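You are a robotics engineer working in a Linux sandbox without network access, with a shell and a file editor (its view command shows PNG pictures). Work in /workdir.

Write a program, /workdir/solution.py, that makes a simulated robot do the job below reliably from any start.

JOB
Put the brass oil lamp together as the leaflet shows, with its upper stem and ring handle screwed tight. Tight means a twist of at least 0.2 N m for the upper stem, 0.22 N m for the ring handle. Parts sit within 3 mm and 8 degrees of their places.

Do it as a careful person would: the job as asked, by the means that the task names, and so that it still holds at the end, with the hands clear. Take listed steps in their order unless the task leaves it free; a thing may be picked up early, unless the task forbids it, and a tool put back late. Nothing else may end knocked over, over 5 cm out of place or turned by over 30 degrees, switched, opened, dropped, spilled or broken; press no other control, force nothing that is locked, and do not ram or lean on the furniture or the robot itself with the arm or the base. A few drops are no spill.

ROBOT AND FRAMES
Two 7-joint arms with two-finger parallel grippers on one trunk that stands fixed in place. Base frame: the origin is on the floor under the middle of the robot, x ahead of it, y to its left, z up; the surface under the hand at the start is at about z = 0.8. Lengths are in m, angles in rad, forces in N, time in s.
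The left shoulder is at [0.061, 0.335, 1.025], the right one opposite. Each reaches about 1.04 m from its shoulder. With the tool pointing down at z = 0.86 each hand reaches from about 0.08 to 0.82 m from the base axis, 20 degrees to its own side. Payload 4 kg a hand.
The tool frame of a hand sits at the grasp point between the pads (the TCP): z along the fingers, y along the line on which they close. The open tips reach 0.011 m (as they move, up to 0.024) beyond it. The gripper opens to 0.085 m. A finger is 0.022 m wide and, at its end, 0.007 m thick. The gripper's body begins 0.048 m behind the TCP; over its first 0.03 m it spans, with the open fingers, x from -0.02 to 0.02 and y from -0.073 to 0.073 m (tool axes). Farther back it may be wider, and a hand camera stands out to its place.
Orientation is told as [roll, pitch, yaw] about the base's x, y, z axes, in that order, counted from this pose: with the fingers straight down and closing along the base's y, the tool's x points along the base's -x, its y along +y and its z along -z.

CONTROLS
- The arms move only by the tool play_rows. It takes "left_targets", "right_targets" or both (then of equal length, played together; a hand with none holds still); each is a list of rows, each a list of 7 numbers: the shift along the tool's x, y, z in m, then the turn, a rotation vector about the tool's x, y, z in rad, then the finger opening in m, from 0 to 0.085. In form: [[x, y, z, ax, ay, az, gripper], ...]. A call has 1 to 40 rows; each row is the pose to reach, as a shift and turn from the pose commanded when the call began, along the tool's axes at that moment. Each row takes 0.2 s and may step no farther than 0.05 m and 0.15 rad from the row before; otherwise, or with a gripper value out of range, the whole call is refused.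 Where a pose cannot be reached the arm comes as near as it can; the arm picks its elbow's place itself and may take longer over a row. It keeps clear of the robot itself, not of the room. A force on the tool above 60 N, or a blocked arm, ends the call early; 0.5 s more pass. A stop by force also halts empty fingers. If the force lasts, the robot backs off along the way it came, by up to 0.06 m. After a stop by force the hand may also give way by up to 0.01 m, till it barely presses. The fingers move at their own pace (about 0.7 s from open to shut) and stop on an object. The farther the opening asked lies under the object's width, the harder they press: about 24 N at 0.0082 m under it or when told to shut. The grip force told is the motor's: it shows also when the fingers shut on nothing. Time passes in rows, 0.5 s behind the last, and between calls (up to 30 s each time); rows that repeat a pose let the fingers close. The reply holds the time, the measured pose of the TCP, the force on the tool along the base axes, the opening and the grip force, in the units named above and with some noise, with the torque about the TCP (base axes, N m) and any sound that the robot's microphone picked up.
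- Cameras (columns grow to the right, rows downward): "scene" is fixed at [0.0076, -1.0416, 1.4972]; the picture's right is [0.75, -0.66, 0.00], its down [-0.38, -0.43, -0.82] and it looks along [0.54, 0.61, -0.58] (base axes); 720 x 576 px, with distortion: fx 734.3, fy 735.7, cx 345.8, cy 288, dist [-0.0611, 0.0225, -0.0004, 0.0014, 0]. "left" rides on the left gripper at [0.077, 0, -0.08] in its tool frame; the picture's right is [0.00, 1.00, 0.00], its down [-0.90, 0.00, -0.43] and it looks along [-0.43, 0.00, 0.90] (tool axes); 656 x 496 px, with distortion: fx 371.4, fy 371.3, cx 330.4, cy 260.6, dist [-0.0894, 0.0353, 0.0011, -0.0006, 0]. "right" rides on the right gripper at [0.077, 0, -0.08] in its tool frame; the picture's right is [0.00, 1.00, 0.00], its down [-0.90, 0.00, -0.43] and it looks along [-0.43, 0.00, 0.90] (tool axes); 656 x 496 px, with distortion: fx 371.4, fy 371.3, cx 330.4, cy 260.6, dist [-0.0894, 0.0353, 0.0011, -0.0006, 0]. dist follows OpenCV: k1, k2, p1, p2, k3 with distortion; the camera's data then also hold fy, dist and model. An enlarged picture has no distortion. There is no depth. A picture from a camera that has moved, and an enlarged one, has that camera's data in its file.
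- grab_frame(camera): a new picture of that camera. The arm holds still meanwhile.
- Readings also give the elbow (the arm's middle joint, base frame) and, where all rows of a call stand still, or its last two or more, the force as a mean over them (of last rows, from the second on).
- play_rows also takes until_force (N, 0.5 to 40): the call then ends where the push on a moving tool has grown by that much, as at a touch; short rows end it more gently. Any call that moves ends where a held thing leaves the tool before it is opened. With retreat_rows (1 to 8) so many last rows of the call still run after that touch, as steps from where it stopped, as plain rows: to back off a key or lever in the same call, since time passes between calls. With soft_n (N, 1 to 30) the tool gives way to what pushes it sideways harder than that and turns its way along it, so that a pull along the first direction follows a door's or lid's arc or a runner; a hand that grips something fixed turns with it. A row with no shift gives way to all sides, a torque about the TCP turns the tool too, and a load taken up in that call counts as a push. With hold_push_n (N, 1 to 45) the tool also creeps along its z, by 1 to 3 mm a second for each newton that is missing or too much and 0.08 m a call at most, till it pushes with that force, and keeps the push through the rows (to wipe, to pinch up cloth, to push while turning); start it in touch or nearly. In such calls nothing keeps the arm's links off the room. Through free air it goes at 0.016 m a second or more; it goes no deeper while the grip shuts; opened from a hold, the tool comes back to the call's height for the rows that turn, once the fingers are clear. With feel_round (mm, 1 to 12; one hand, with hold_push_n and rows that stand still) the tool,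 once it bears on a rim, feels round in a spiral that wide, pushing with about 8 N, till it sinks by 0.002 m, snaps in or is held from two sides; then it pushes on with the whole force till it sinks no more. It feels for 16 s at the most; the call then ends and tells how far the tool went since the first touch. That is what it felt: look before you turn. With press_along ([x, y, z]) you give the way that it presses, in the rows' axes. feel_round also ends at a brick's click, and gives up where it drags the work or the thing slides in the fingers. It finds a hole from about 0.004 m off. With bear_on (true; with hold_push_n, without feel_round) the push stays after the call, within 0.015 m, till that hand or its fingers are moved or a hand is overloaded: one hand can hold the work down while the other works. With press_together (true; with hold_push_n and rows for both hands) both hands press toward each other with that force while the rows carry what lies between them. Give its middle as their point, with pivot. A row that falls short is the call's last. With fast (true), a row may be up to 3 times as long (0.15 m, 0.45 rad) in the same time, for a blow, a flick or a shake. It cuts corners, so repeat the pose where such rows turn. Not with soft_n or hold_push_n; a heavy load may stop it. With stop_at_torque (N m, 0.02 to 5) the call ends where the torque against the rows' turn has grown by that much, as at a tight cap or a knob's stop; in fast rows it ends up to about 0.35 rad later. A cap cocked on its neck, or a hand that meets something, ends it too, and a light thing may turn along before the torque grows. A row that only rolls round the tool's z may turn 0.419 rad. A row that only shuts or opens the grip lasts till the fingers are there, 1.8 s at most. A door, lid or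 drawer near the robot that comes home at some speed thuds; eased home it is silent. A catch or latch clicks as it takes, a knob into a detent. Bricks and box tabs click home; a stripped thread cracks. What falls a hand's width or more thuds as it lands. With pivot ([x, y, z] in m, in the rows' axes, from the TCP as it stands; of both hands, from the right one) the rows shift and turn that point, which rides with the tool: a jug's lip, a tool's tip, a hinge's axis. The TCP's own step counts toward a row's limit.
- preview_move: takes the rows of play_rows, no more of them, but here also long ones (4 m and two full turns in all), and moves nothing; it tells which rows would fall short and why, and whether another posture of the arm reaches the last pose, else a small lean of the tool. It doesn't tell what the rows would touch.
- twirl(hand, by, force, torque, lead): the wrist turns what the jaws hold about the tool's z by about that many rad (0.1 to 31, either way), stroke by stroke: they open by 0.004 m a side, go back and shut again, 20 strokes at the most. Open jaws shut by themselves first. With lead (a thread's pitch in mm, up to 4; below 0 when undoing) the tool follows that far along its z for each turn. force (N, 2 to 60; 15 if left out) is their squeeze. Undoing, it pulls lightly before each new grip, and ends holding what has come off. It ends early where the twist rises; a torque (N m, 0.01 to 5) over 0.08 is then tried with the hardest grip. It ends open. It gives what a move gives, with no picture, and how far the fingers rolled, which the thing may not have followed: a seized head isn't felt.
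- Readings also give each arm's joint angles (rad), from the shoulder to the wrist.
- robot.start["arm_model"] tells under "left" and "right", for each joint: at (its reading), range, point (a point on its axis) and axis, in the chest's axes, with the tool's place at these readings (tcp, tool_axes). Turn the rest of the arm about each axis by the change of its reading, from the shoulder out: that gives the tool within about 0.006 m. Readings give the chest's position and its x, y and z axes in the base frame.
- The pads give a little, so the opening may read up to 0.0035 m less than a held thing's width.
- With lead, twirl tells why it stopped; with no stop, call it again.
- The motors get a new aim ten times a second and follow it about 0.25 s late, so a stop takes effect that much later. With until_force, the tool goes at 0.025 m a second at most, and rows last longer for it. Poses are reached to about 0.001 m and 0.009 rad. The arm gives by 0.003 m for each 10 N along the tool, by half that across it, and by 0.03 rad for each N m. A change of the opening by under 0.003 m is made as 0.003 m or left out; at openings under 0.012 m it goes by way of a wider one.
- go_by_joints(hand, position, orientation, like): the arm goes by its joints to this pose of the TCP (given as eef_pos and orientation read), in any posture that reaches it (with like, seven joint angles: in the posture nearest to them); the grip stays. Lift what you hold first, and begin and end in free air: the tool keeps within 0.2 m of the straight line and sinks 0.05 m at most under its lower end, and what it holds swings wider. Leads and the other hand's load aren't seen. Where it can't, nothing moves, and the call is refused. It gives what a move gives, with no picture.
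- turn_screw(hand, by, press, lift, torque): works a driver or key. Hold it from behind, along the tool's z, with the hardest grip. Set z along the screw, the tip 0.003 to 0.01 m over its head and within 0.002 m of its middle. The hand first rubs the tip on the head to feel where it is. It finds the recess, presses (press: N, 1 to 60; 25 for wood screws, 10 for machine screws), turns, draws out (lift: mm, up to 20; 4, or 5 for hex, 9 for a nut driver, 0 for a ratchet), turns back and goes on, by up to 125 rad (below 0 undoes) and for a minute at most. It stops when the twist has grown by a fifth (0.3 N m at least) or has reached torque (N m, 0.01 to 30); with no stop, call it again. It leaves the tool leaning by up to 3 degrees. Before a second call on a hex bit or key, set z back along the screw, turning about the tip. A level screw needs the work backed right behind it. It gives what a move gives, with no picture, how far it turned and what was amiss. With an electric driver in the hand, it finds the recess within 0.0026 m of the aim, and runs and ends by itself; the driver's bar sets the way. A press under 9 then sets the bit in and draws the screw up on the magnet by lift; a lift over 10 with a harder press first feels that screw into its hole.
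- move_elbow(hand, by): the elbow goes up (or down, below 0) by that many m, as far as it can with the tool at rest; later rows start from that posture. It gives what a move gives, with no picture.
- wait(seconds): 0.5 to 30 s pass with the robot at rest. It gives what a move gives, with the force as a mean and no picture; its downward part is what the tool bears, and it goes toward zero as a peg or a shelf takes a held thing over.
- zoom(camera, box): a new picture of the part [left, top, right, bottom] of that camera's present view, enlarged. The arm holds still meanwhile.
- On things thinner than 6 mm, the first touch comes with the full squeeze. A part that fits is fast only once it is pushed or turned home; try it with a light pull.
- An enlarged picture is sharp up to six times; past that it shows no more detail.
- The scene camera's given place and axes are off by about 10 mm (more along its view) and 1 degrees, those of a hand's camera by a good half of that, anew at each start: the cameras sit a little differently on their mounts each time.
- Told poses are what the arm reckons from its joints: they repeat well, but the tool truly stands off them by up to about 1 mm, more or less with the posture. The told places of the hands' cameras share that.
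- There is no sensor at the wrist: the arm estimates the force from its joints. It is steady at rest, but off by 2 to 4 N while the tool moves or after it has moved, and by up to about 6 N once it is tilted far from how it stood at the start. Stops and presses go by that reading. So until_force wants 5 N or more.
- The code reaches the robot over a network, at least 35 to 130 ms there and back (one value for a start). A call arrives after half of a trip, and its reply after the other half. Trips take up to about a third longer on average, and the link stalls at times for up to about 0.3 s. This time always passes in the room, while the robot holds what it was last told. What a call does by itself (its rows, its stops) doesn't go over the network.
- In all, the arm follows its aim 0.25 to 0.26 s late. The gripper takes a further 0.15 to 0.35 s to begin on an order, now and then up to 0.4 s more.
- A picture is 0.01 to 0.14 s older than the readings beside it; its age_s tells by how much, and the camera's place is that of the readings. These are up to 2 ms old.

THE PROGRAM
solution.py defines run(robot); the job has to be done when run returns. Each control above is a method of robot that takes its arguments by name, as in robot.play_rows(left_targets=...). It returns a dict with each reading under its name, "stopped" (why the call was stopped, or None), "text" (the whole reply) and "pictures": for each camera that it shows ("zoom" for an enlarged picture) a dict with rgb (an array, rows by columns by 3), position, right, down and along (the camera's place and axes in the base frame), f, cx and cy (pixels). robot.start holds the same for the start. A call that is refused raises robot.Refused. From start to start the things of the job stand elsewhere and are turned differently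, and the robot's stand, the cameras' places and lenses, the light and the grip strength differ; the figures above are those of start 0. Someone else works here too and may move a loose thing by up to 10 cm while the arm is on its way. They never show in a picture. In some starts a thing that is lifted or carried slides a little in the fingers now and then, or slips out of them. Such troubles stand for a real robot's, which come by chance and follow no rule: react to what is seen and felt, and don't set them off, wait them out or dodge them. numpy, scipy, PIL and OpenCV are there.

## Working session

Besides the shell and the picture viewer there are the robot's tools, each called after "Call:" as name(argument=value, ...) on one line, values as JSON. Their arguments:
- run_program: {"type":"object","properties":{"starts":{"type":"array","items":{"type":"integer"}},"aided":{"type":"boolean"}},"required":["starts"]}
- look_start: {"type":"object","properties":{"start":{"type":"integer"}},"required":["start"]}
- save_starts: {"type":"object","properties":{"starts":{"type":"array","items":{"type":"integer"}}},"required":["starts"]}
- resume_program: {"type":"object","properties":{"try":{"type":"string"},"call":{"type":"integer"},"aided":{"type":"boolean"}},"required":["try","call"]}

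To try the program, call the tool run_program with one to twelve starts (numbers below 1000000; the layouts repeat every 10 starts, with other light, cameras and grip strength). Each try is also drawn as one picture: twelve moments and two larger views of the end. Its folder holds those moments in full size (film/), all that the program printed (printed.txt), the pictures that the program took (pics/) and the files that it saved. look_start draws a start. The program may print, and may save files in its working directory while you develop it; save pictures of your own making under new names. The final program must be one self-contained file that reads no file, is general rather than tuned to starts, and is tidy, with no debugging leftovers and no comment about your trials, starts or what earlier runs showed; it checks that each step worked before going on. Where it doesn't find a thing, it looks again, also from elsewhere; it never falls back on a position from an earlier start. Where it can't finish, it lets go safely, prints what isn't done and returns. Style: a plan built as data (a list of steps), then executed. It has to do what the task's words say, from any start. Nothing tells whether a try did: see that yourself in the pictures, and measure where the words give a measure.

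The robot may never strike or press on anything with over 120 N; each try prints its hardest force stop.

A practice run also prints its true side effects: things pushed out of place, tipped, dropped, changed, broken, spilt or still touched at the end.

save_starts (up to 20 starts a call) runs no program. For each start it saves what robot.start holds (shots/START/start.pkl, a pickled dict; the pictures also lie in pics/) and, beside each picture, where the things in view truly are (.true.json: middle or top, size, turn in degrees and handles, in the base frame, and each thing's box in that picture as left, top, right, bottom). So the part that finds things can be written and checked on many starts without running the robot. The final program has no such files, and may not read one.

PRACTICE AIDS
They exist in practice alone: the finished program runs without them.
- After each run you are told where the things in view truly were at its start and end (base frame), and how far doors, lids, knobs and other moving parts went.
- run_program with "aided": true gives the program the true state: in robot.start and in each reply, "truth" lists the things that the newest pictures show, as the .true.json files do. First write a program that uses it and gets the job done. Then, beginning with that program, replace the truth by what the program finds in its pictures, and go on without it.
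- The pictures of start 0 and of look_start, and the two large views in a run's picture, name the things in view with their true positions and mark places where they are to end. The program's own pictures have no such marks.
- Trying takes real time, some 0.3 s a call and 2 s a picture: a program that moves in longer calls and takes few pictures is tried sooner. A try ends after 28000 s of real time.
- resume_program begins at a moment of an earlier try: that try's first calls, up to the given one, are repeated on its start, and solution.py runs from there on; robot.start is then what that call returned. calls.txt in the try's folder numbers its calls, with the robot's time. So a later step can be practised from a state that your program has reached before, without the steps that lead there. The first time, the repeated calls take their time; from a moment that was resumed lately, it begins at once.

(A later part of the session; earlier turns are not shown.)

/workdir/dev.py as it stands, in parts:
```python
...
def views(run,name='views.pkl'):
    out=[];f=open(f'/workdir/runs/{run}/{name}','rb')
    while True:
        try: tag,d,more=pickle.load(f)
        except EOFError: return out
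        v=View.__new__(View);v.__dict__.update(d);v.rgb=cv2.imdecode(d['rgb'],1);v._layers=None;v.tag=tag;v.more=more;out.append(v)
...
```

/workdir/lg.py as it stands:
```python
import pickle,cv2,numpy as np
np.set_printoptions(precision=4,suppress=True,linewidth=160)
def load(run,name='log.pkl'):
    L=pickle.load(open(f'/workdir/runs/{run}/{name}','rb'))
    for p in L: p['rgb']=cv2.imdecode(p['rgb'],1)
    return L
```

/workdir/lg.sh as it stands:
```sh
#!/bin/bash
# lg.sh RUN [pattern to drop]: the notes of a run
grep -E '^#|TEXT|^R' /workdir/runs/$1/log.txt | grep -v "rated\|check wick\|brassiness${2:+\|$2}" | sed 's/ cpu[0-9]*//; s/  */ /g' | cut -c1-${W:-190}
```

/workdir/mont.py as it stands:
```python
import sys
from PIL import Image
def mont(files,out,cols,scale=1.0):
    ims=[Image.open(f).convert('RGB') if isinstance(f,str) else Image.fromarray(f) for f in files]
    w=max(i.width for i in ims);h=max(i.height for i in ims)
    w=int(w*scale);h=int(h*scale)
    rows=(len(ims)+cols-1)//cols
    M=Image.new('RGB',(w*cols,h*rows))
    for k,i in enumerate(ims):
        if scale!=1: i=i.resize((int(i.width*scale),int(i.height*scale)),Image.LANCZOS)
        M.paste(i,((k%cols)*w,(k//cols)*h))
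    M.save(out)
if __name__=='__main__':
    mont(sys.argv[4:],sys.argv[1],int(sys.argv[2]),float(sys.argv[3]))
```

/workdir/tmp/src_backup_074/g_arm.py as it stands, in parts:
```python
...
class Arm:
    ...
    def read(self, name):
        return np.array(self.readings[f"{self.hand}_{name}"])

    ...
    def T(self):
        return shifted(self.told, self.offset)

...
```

```bash
cd /workdir; for s in 122 123; do ./lg.sh 074_start$s | tail -16 | grep "wick" | cut -c1-130; echo; done; grep -n -B14 -A3 thud runs/074_start129/log.txt | cut -c1-220 | grep -v zoom | head -70; for s in 0 1 2 3 4 5 6 7 8 9; do ./lg.sh 074_start12$s | awk '/CHECKPOINT s10/{f=1} /CHECKPOINT s11/{f=0} f&&/wring/' | sed 's/.*) \(True\|False\)/\1/; s/\[.*\] //' | awk '{printf "%s %s w%s F%s | ", substr($1,1,1), $2, $7, $9} END{print ""}'; done
```

```text
681-478 t797 play_rows l n1 [0. 0. 0. 0. 0. 0. 0.]  -> [561.3  68.9 998.3] F [ 0.3 -2.9 -1.1] M [ 0.42  0.02 -0.01] gap 26.0/37 
682-479 t804 play_rows l n18 [  0.     0.     0.     0.     0.   395.37   0.  ] {'stop_at_torque': 1.0} -> [560.8  68.9 996.8] F [-2.7 -5.4  0.4] M [ 0.58 -0.17  0.06] gap 25.6/37 
683-480 t805 play_rows l n1 [ 0.  0.  0.  0.  0.  0. 44.]  -> [560.6  69.  997.9] F [-2.4 -1.  -1. ] M [ 0.32 -0.32 -0.04] gap 43.7/0 
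684-# 480 cpu113 wring ((6.90 0.40 1.00) (0.00 0.08 0.25)) False 6.90 twist 0.10 [561.19  68.93] 3.73 wound 1.10 25.60 36.7
685-481 t811 play_rows l n15 [  -0.     -0.     -0.     -0.     -0.   -329.23   44.  ]  -> [561.2  68.6 998.2] F [-1.  -1.1 -2. ] M [ 0.39 -0.09  0.01] gap 43.7/0 
686-482 t812 play_rows l n1 [ 0.23 -0.35  1.5   0.    0.    0.   44.  ]  -> [560.8  68.9 996.7] F [-1.8 -2.1 -2.1] M [ 0.42 -0.19  0.13] gap 43.7/0 
687-483 t813 play_rows l n3 [ -0.    -0.    -0.    -0.    -0.   -59.23  44.  ]  -> [560.4  69.2 996.5] F [-0.1 -0.1 -1.3] M [ 0.27 -0.07  0.12] gap 43.7/0 
688-484 t814 play_rows l n1 [-0.51 -0.39 -0.19  0.    0.    0.   44.  ]  -> [561.1  68.6 997.1] F [-0.7 -0.8 -0.7] M [ 0.24  0.03 -0.03] gap 43.7/0 
689-485 t815 play_rows l n1 [-0.   -0.   -0.   -0.   -0.   -6.74 44.  ]  -> [561.   68.5 996.8] F [-2.2 -0.6 -0.6] M [ 0.21 -0.22 -0.01] gap 43.7/0 
690-486 t816 play_rows l n1 [ 0.22  0.18  0.11  0.    0.    0.   44.  ]  -> [561.1  68.5 996.8] F [-2.2 -0.6 -0.8] M [ 0.21 -0.22 -0.01] gap 43.7/0 
691-487 preview_move l n18 [  0.     0.     0.     0.     0.   395.37  44.  ] 
692-488 t818 play_rows l n1 [0. 0. 0. 0. 0. 0. 0.]  -> [561.1  68.8 996.9] F [-1.9  0.4 -1.1] M [ 0.2  -0.22 -0.02] gap 26.0/37 
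693-489 t825 play_rows l n18 [  0.     0.     0.     0.     0.   395.37   0.  ] {'stop_at_torque': 1.0} -> [560.8  68.5 995.3] F [-0.9 -1.3 -3.4] M [0.31 0.02 0.09] gap 25.6/37 
694-490 t827 play_rows l n1 [ 0.  0.  0.  0.  0.  0. 44.]  -> [560.4  69.1 996.5] F [-1.5 -2.1 -2.7] M [ 0.54 -0.11 -0.01] gap 44.1/0 
695:    TEXT heard: thud, thud
696-# 490 cpu113 wring ((6.90 0.40 1.00) (0.00 0.08 0.25)) False 6.90 twist 0.10 [561.19  68.93] 2.23 wound 2.20 25.60 36.6
697-491 t833 play_rows l n15 [  -0.     -0.     -0.     -0.     -0.   -327.97   44.  ]  -> [560.3  68.7 996.3] F [-1.2 -1.3  0.7] M [ 0.38 -0.2  -0.03] gap 44.1/0 
698-492 t834 play_rows l n1 [-0.13  0.48  0.98  0.    0.    0.   44.  ]  -> [560.8  69.4 995.2] F [-1.6 -0.6 -0.1] M [ 0.1  -0.09  0.05] gap 44.1/0 
F 6.90 w1.10 F33.2 | F 6.90 w2.20 F33.0 | F 6.91 w3.30 F33.0 | T 4.58 w4.02 F32.7 | T 0.03 w4.03 F32.7 | T 0.21 w4.06 F32.7 | 
F 6.90 w1.10 F35.6 | F 6.90 w2.20 F35.4 | F 6.90 w3.29 F35.8 | T 4.23 w3.97 F36.1 | T 0.35 w4.02 F35.4 | T 0.55 w4.11 F35.8 | 
F 6.90 w1.10 F23.1 | F 6.90 w2.20 F23.2 | F 6.90 w3.30 F23.0 | T 3.94 w3.92 F22.8 | F 0.59 w4.02 F23.1 | F 3.14 w4.52 F19.1 | T 0.15 w4.54 F22.3 | F 0.60 w4.64 F22.9 | T 0.25 w4.68 F22.6 | 
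F 6.91 w1.10 F33.5 | F 6.91 w2.20 F33.8 | F 6.87 w3.29 F33.8 | T 5.11 w4.10 F33.6 | T 0.02 w4.11 F33.6 | T 0.17 w4.14 F34.2 | 
F 6.90 w1.10 F31.9 | F 6.90 w2.19 F31.7 | F 6.90 w3.29 F31.7 | T 5.12 w4.11 F31.6 | T 0.00 w4.11 F31.8 | T 0.01 w4.11 F31.8 | 
F 6.90 w1.10 F38.9 | F 6.91 w2.20 F38.9 | F 6.90 w3.30 F38.7 | T 3.56 w3.86 F38.7 | F 0.60 w3.96 F38.8 | T 0.20 w3.99 F18.5 | T 0.15 w4.01 F38.9 | T 0.34 w4.07 F39.1 | 
F 6.90 w1.10 F27.2 | F 6.90 w2.20 F26.8 | F 6.90 w3.29 F26.2 | T 5.14 w4.11 F26.8 | T 0.02 w4.12 F27.4 | T 0.05 w4.12 F27.0 | 
F 6.75 w1.07 F38.4 | F 6.75 w2.15 F39.4 | F 6.75 w3.22 F39.0 | T 4.95 w4.01 F39.1 | T 0.08 w4.02 F38.8 | T 0.31 w4.07 F38.2 | 
F 6.90 w1.10 F38.2 | F 6.91 w2.20 F39.1 | F 6.90 w3.30 F38.9 | T 4.04 w3.94 F38.9 | F 0.59 w4.03 F38.8 | T 0.03 w4.04 F18.9 | T 0.01 w4.04 F38.6 | T 0.12 w4.06 F38.7 | 
F 6.90 w1.10 F36.7 | F 6.90 w2.20 F36.6 | F 6.90 w3.30 F36.9 | T 3.45 w3.85 F37.0 | F 0.60 w3.94 F36.6 | T 0.19 w3.97 F17.8 | T 0.07 w3.98 F36.9 | F 0.59 w4.08 F36.5 | T 0.02 w4.08 F18.1 | T 0.01 w4.08 F36.6 | T 0.08 w4.09 F36.7 | 
```

View /workdir/runs/074_start122/film.png

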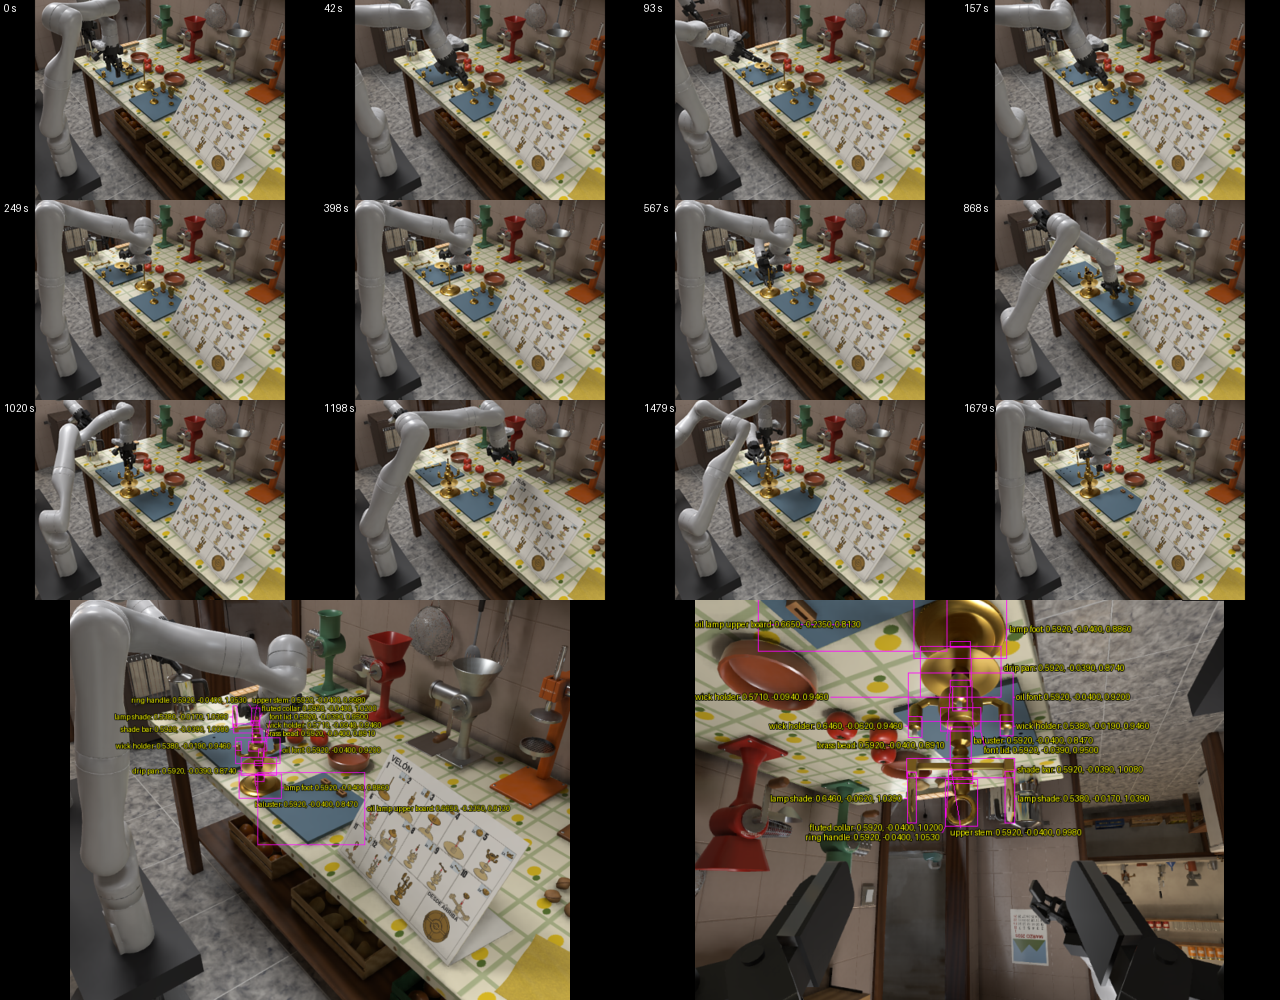

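```bash
cd /workdir && cat > tmp/t92.py <<'E'
from dev import *
ims=[]
for r in sys.argv[1:]:
    V=[v for v in views(r) if v.tag=='check'][-2:]
    ims+=[cv2.resize((255*(v.rgb/255.)**.8).astype(np.uint8)[::-1,::-1] if v.T[2,1]>0 else v.rgb,(480,363)) for v in V]
cv2.imwrite('tmp/o.png',np.hstack(ims)[...,::-1])
E
python3 -m tmp.t92 074_start122 074_start123; python3 - <<'E'
import glob,re
for r in sorted(glob.glob('/workdir/runs/0[3-7]*_start*/log.txt')):
    if r.split('/')[3][:3] not in ('031','036','048','049','050','051','071','072','074'): continue
    L=open(r).read().split('\n')
    ks=[k for k,l in enumerate(L) if 'heard' in l and 'thud' in l]
    if not ks: continue
    k=ks[0]; cp=[l.split()[-1] for l in L[:k] if 'CHECKPOINT s' in l][-1:]
    if cp and cp[0] in ('s9','s10'):
        print(r.split('/')[3],cp, L[k].strip())
        for l in [l for l in L[:k] if l[:1].isdigit() and 'zoom' not in l][-2:]: print('     ',re.sub(' +',' ',l)[:170])
E
grep -h "entry\| slide " runs/074_start12*/log.txt >/dev/null; for s in 0 1 2 3 4 5 6 7 8 9; do awk '/CHECKPOINT s10/{print p; print e; exit} / entry /{e=$0;p=q} {q=$0}' runs/074_start12$s/log.txt | sed 's/.*-> //' | tr '\n' ' ' | tr -s ' ' | cut -c1-160; echo; done
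```

```text
031_start41 ['s10'] TEXT heard: thud, thud, thud
      437 t711 play_rows r n1 [0. 0. 0. 0. 0. 0. 0.] -> [598.6 -29.6 998.8] F [3. 0.9 1.2] M [-0.1 0.12 0.04] gap 26.8/41 
      438 t714 play_rows r n16 [ 0. 0. 0.79 0. 0. 177.31 0. ] {'stop_at_torque': 0.23} -> [598.2 -30.1 998.2] F [1.4 0.5 0.8] M [-0.23 0.2 0.02] gap 26.8/41 
036_start51 ['s10'] TEXT heard: thud
      506 t859 play_rows r n1 [ 0. 0. 0. 0. 0. 0. 23.] -> [583.6 -35.5 999.3] F [-0.6 -1. 3.2] M [-0.65 -0.13 -0.11] gap 25.5/19 
      507 t871 play_rows r n38 [ 0. 0. 0.76 0. 0. 169.91 23. ] {'stop_at_torque': 0.23} -> [583.5 -35.2 998.6] F [-1.1 -1.8 1.9] M [ 0.25 -0.43 0.01] gap 25.5/18 
036_start53 ['s10'] TEXT heard: thud, thud, thud
      534 t983 play_rows r n1 [ 0. 0. 0. 0. 0. 0. 23.] -> [ 525.5 -39.1 1000. ] F [0.4 1.3 0. ] M [-0.03 0.04 0.16] gap 23.6/0 
      535 t991 play_rows r n40 [ 0. 0. 0.8 0. 0. 180.01 23. ] {'stop_at_torque': 0.23} -> [526.2 -39.2 999.5] F [ 0.8 0.4 -1.2] M [-0.04 0.14 0.05] gap 23.6/0 
048_start67 ['s9'] TEXT heard: thud, thud, thud, thud
      731 t1338 play_rows r n4 [ 0.11 -0.03 -45. 0. 0. 0. 85. ] -> [604.6 132.1 873.6] F [-2.2 0.3 1.2] M [-0.34 -0.42 -0.12] gap 85.3/0 
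      732 t1342 go_by_joints r {'position': [0.587, -0.124, 0.989]} -> [ 587.2 -124. 989.4] F [-1. -0.6 0.5] M [-0.05 -0.24 -0.09] gap 85.3/0 
048_start68 ['s10'] TEXT heard: thud, thud, thud, thud
      430 t662 play_rows l n1 [ 0. 0. 0. 0. 0. 0. 23.] -> [ 606.9 119.3 1000.5] F [-0.6 -1.6 0.9] M [0.02 0.13 0.23] gap 26.8/21 
      431 t665 play_rows l n8 [ 0. 0. 0. 0. 0. 169.17 23. ] {'stop_at_torque': 0.25} -> [606.5 119.3 999.8] F [-1. -3.1 0.9] M [ 0.02 -0.08 0.11] gap 26.8/21 
050_start87 ['s10'] TEXT heard: thud, thud, thud
      476 t872 play_rows r n1 [ 0. 0. 0. 0. 0. 0. 23.] -> [594.5 -38. 997.6] F [-1. 0.7 3.7] M [-0.02 -0.19 0.01] gap 25.6/16 
      477 t878 play_rows r n8 [ 0. 0. 0. 0. 0. 179.31 23. ] {'stop_at_torque': 0.25} -> [594.3 -39. 997.3] F [-0.4 -1.5 1.9] M [-0.32 0.02 0.18] gap 25.6/16 
051_start93 ['s10'] TEXT heard: thud
      435 t748 play_rows r n1 [ 0. 0. 0. 0. 0. 0. 23.] -> [558.8 -39.1 997.6] F [-1.4 -1. -0.7] M [ 0.04 -0.29 0.01] gap 26.4/18 
      436 t752 play_rows r n8 [ 0. 0. 0. 0. 0. 161.78 23. ] {'stop_at_torque': 0.25} -> [559. -39.6 997.1] F [ 0.2 -1.9 -1.5] M [-0.03 -0.21 -0.18] gap 26.4/18 
051_start95 ['s10'] TEXT heard: thud, thud
      451 t771 play_rows l n1 [ 0. 0. 0. 0. 0. 0. 23.] -> [563.5 93.9 997.9] F [-1.6 1. 2.8] M [-0.25 -0.47 0.01] gap 25.5/19 
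      452 t775 play_rows l n8 [ 0. 0. 0. 0. 0. 171.58 23. ] {'stop_at_torque': 0.25} -> [563.7 93.9 997.4] F [2.3 1.4 1.5] M [-0.08 -0.17 -0.12] gap 25.5/18 
051_start99 ['s9'] TEXT heard: thud, thud
      558 t1060 play_rows r n13 [-11.76 1.08 2.61 0.34 -0.04 -0.08 0. ] {'until_force': 6} -> [562.4 51.4 981. ] F [-1.3 6.9 0.5] M [-0.27 -0.05 0.6 ] gap 25.7/24 
      559 t1061 play_rows r n2 [-1.64 -0.11 -0.96 0.07 0.19 0.07 0. ] {'until_force': 10} -> [562.5 51.4 980.9] F [-2.3 7. 2.9] M [-0.16 -0.01 0.5 ] gap 25.7/24 
072_start110 ['s10'] TEXT heard: thud
      581 t989 play_rows r n1 [ 0.56 -0.77 1.56 0. 0. 0. 44. ] -> [615.3 -89.8 996.8] F [ 0.7 -4.2 0.8] M [0.64 0.34 0.18] gap 43.9/0 
      582 t991 play_rows r n1 [ 0. 0. 0. 0. 0. 0. 23.] -> [616.1 -90.1 996.9] F [ 0.2 -2.3 0.8] M [0.34 0.17 0.26] gap 25.5/19 
072_start114 ['s10'] TEXT heard: thud
      484 t750 play_rows r n8 [ 0. 0. 0. 0. 0. 180.01 23. ] {'stop_at_torque': 0.25} -> [573.9 -89.8 994.5] F [-1.8 -5.3 1.2] M [ 0.06 -0.16 0.24] gap 25.3/18 
      485 t752 play_rows r n1 [ 0. 0. 0. 0. 0. 0. 44.] -> [573.8 -89.6 994.5] F [ 0.2 -0.5 0.4] M [ 0.2 -0.18 0.11] gap 43.5/0 
072_start116 ['s9'] TEXT heard: thud, thud
      438 t689 play_rows r n2 [-1. 0.71 -0.33 -0.29 0.11 -0.07 0. ] {'until_force': 10} -> [ 592.4 54.1 1019.7] F [0.6 5.7 4.9] M [ 0.13 -0.24 -0.2 ] gap 8.2/23 
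      440 t692 play_rows r n1 [ 0. 0. 0. 0. 0. 0. 25.6] -> [ 592.4 54.1 1019.6] F [0.8 1.6 2.1] M [ 0.06 -0.22 0.12] gap 25.2/0 
074_start129 ['s10'] TEXT heard: thud, thud
      489 t825 play_rows l n18 [ 0. 0. 0. 0. 0. 395.37 0. ] {'stop_at_torque': 1.0} -> [560.8 68.5 995.3] F [-0.9 -1.3 -3.4] M [0.31 0.02 0.09] gap 25.6/37 
      490 t827 play_rows l n1 [ 0. 0. 0. 0. 0. 0. 44.] -> [560.4 69.1 996.5] F [-1.5 -2.1 -2.7] M [ 0.54 -0.11 -0.01] gap 44.1/0 
[ 525.8 -110.1 981.3] F [ 2.8 -1.2 -2.5] M [0.36 0.24 0.36] gap 25.5/33 # 453 cpu106 entry False [ 0.11 0.45 -6.81] 

[584.5 -51.1 981.2] F [ 2.2 -0.8 -0.3] M [-0.23 0.03 0.4 ] gap 25.7/36 # 449 cpu100 entry False [ 0.13 -0.43 -7.1 ] 

[595.5 -53.2 987.7] F [ 4.8 -4.4 -5.4] M [0.22 0.26 0.18] gap 25.6/22 stopped in row 12 (right hand): TOUCH # 587 cpu105 entry True [ 0.6 -0.86 -6.63] 

[583. -29.6 993.5] F [-0.2 -2.8 -2.3] M [ 0.39 -0.3 0.22] gap 26.7/34 # 426 cpu106 entry False [-0.4 -0.03 -6.66] 

[582.4 -82.3 978.7] F [ 0.1 -0.4 2.7] M [-0.69 0.25 -0.27] gap 26.7/32 # 426 cpu102 entry False [-0.02 -0. -7.15] 

[ 557.3 77.9 1023.3] F [-0.1 0.7 0.2] M [-0.27 0.45 0.16] gap 7.9/38 # 450 cpu113 entry False [ 0.09 -0.41 -7.64] 

[ 594.4 55.2 1019.2] F [-1. -1.1 3.1] M [-0.46 -0.12 0.12] gap 8.0/27 # 440 cpu107 entry False [-0.16 -0.04 -7.11] 

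[605.6 -52.4 985.6] F [-2. -0.6 -1.3] M [-0.02 0.06 0.07] gap 25.2/40 # 451 cpu125 entry False [-0.12 -0.09 -7.31] 

[ 604.2 106.2 1033. ] F [-0.5 -1. -3.8] M [0.26 0.04 0. ] gap 8.0/38 # 424 cpu95 entry False [-0.32 0.11 -7.33] 

[556.5 50.6 982.7] F [-1.7 2.1 -5. ] M [ 0.55 -0.34 -0.2 ] gap 25.6/38 # 453 cpu112 entry False [ 0.22 -0.62 -6.18] 
```

View /workdir/tmp/o.png

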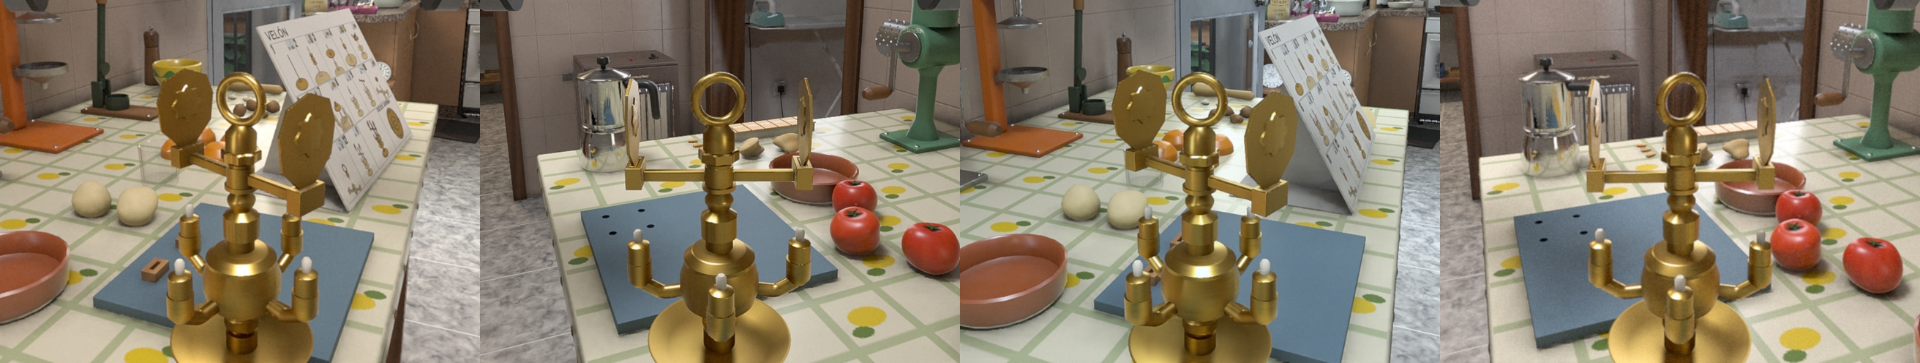

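```bash
cd /workdir; ls -t tmp/y*.py | head -3; cat tmp/y23.py; cat tmp/y22.py | head -40; ls runs/036_start51/*.pkl; ls -d runs/06[0-9]_* ; head -c 1500 runs/069_start51/log.txt; tail -c 600 runs/069_start51/solution.py
```

```text
tmp/y23.py
tmp/y22.py
tmp/y0.py
def run(robot):
    robot, bench, arms = begin(robot, 489)
    arm, thing, thread, step = round_stem(bench, arms)
    seat = apply(thing.host.T, np.array(step.seat) * MM)
    w = Winder(arm, thing, thread, seat)
    kicked(bench, arm.other, "start")
    for _ in range(3):
        if arm.roll_left < 5.9: w.roll_back(5.98 - arm.roll_left)
        note("left", arm.roll_left, arm.q)
    for sign in (1,):
        rows = [[0, 0, 0, 0, 0, sign * a, arm.grip] for a in np.arange(1, 18) * 0.41]
        r = robot.robot.preview_move(**{arm.hand + "_targets": rows})
        note("PREVIEW", sign, r["text"][:700], [k for k in r])
    arm.fingers(0)
    start = arm.T
    arm.roll(6.75, 0.4)
    note("rolled", heading(start @ inv(arm.T)), arm.roll_left, arm.q, (arm.T - start)[:3, 3] / MM)
    arm.fingers(34 * MM)
    if kicked(bench, arm.other, "opened"): return
    cycles(bench, arm, arm.other, "after 1.07", 30, 23 * MM, 34 * MM, 3)
def run(robot):
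    robot, bench, arms = begin(robot, 489)
    arm, thing, thread, step = round_stem(bench, arms)
    helper = arm.other
    if not hold_still(bench, helper, thread.brace): return
    kicked(bench, helper, "start")
    for _ in range(3):
        helper.line(shifted(helper.T, -1.2 * MM * UP), 0.3 * MM)
        note("pressed", helper.read("force"), helper.T[:3, 3] / MM)
        if helper.read("force")[2] > 8: break
    if kicked(bench, helper, "pressed"): return
    cycles(bench, arm, helper, "cup pressed", 30, 23 * MM, 34 * MM)
runs/036_start51/state_0163_survey.pkl
runs/036_start51/state_0181_s0.pkl
runs/036_start51/state_0208_s1.pkl
runs/036_start51/state_0232_s2.pkl
runs/036_start51/state_0255_s3.pkl
runs/036_start51/state_0278_s4.pkl
runs/036_start51/state_0302_s5.pkl
runs/036_start51/state_0327_s6.pkl
runs/036_start51/state_0352_s7.pkl
runs/036_start51/state_0377_s8.pkl
runs/036_start51/state_0384_trouble.pkl
runs/036_start51/state_0465_s9.pkl
runs/036_start51/state_0489_s10.pkl
runs/036_start51/state_0581_trouble.pkl
runs/036_start51/state_0679_trouble.pkl
runs/036_start51/state_0782_trouble.pkl
runs/036_start51/state_0883_trouble.pkl
runs/036_start51/state_0992_trouble.pkl
runs/036_start51/state_1086_trouble.pkl
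runs/036_start51/state_1180_trouble.pkl
runs/036_start51/state_1279_trouble.pkl
runs/060_start51
runs/061_start51
runs/062_start51
runs/063_start51
runs/064_start51
runs/065_start51
runs/066_start51
runs/067_start51
runs/068_start51
runs/069_start51
# 489 cpu1 screw left 0.55 [ 0.48  0.95 -0.68  0.45  0.56  1.82  0.02] brace 0.93
# 489 cpu2 screw right 0.33 [ 0.38  0.78 -0.39  0.75  0.27  1.65 -0.12] brace 1.09
490 t824 play_rows r n1 [ 0.  0.  0.  0.  0.  0. 44.]  -> [ 567.4  -93.7 1000.4] F [ 0.1 -0.8 -3.2] M [ 0.48 -0.2  -0.56] gap 44.7/0 
491 t826 play_rows r n2 [ 37.69  -0.47 -13.36  -0.03   0.01  -0.04  44.  ]  -> [ 567.6  -94.2 1041. ] F [-3.6 -0.3 -2. ] M [ 0.41 -0.59 -0.93] gap 44.7/0 
492 t830 go_by_joints r {'position': [0.802, -0.224, 1.159]} -> [ 801.8 -223.5 1159.2] F [-1.6 -0.8 -2. ] M [ 0.13 -0.43 -0.17] gap 44.7/0 
493 t835 go_by_joints r {'position': [0.443, -0.114, 1.2]} -> [ 442.5 -113.5 1199.9] F [ 1.3 -1.2 -0.6] M [ 0.07  0.15 -0.1 ] gap 44.7/0 
494 t838 play_rows r n8 [159.84   1.44 157.33  -0.06  -0.06   0.    44.  ]  -> [ 582.   -34.4 1042.8] F [ 0.4 -2.  -0.8] M [ 0.11  0.02 -0.1 ] gap 44.7/0 
495 t838 play_rows r n1 [ 0.15  1.15 -0.24  0.    0.11 -0.   44.  ]  -> [ 582.7  -35.7 1043. ] F [-2.  -0.8 -2.7] M [ 0.1  -0.38 -0.1 ] gap 44.7/0 
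496 zoom r {'box': [155, 168, 505, 432]}
497 zoom l {'box': [266, 160, 407, 266]}
# 497 cpu2 pick upper stem right [0.76 0.84] [235. 209.] [ 0.46 -0.06 -0.55] 0.00
498 t839 play_rows r n1 [ 0.56 -0.04  0.51  0.   -0.   -0.11 44.  ]  -> [ 582.7  -35.6 1042.9] F [-1.9 -0.8 -2.6] M [ 0.12 -0.37 -0.1 ] gap 44.7/0 
499 t842 play_rows r n10 [ 0.51  0.04 45.41  0.   -0.   -0.11 44.  ] {'until_force': 12} -> [583.3 -35.8 997. ] F [-2.1 -1.9  0.2] M [ 0.15 -0.39  0.07] l_left)
        note("left", arm.roll_left, arm.q)
    for sign in (1,):
        rows = [[0, 0, 0, 0, 0, sign * a, arm.grip] for a in np.arange(1, 18) * 0.41]
        r = robot.robot.preview_move(**{arm.hand + "_targets": rows})
        note("PREVIEW", sign, r["text"][:700], [k for k in r])
    arm.fingers(0)
    start = arm.T
    arm.roll(6.75, 0.4)
    note("rolled", heading(start @ inv(arm.T)), arm.roll_left, arm.q, (arm.T - start)[:3, 3] / MM)
    arm.fingers(34 * MM)
    if kicked(bench, arm.other, "opened"): return
    cycles(bench, arm, arm.other, "after 1.07", 30, 23 * MM, 34 * MM, 3)
```

```bash
cd /workdir && ls && cat build.sh && wc -l src/*.py solution.py && ls runs | tail -5
```

```text
__pycache__
build.sh
dev.py
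lg.py
lg.sh
mont.py
pics
raw.sh
runs
shots
solution.py
src
start0
tmp
truths.py
xb.sh
#!/bin/bash
# usage: build.sh            the final program
#        build.sh dev        the same with logging
#        build.sh exp.py     with logging and another run()
#        build.sh RUN CALL   with logging, going on from the saved state of that call
cd /workdir
if [ -z "$1" ]; then cat src/[a-w]_*.py | grep -v '# dev$' > solution.py
elif [ "$1" = dev ]; then cat src/[a-w]_*.py src/x_dev.py > solution.py
elif [ -n "$2" ]; then f=$(ls /workdir/runs/$1/state_$(printf %04d $2)_*.pkl | tail -1); cat src/[a-w]_*.py src/x_dev.py > solution.py
  printf 'def run(robot):\n    robot = Recorder(robot)\n    bench, arms = restore("%s", robot)\n    %s\n    carry_out(bench, arms)\n' $f "${3:-pass}" >> solution.py
else cat src/[a-w]_*.py src/x_dev.py "$@" > solution.py; fi
python3 -m py_compile solution.py && wc -l solution.py
    93 src/a_math.py
    78 src/b_shapes.py
   184 src/c_parts.py
    62 src/d_view.py
   162 src/e_fit.py
    97 src/f_chain.py
   159 src/g_arm.py
   233 src/h_bench.py
   238 src/i_survey.py
   232 src/j_find.py
   258 src/k_grasp.py
    78 src/l_moves.py
   148 src/m_look.py
   475 src/n_handle.py
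    61 src/o_place.py
   269 src/p_steps.py
    65 src/q_run.py
    99 src/x_dev.py
  2991 solution.py
  5982 total
074_start125
074_start126
074_start127
074_start128
074_start129
```

Call:
look_start(start=0)

```text
time: 0.0
left_eef_pos: [0.4349, 0.1496, 1.0737]
left_orientation: [0.0, 0.0, 0.0]
left_force: [0.0, 0.0, 0.0]
left_moment: [0.0, 0.0, 0.0]
left_finger_gap: 0.0851
left_finger_force: 0.0
left_joint angles: [0.145, 0.281, -0.407, 1.463, 0.112, 1.421, 2.587]
left_elbow: [0.1739, 0.319, 1.43]
right_eef_pos: [0.4559, -0.2961, 1.0758]
right_orientation: [0.0, 0.0, -0.002]
right_force: [0.0, 0.0, 0.0]
right_moment: [0.0, 0.0, 0.0]
right_finger_gap: 0.0851
right_finger_force: 0.0
right_joint angles: [-0.775, 0.574, -1.463, 1.497, 0.572, 1.573, 2.475]
right_elbow: [0.2121, -0.4939, 1.3809]
chest position: [0.0001, -0.0001, 1.0249]
chest axes: [[1.0, -0.0004, 0.0], [0.0004, 1.0, 0.0], [0.0, 0.0, 1.0]]
pictures: runs/075_start0/pics/000_scene.png, runs/075_start0/pics/000_right.png, runs/075_start0/pics/000_left.png
```

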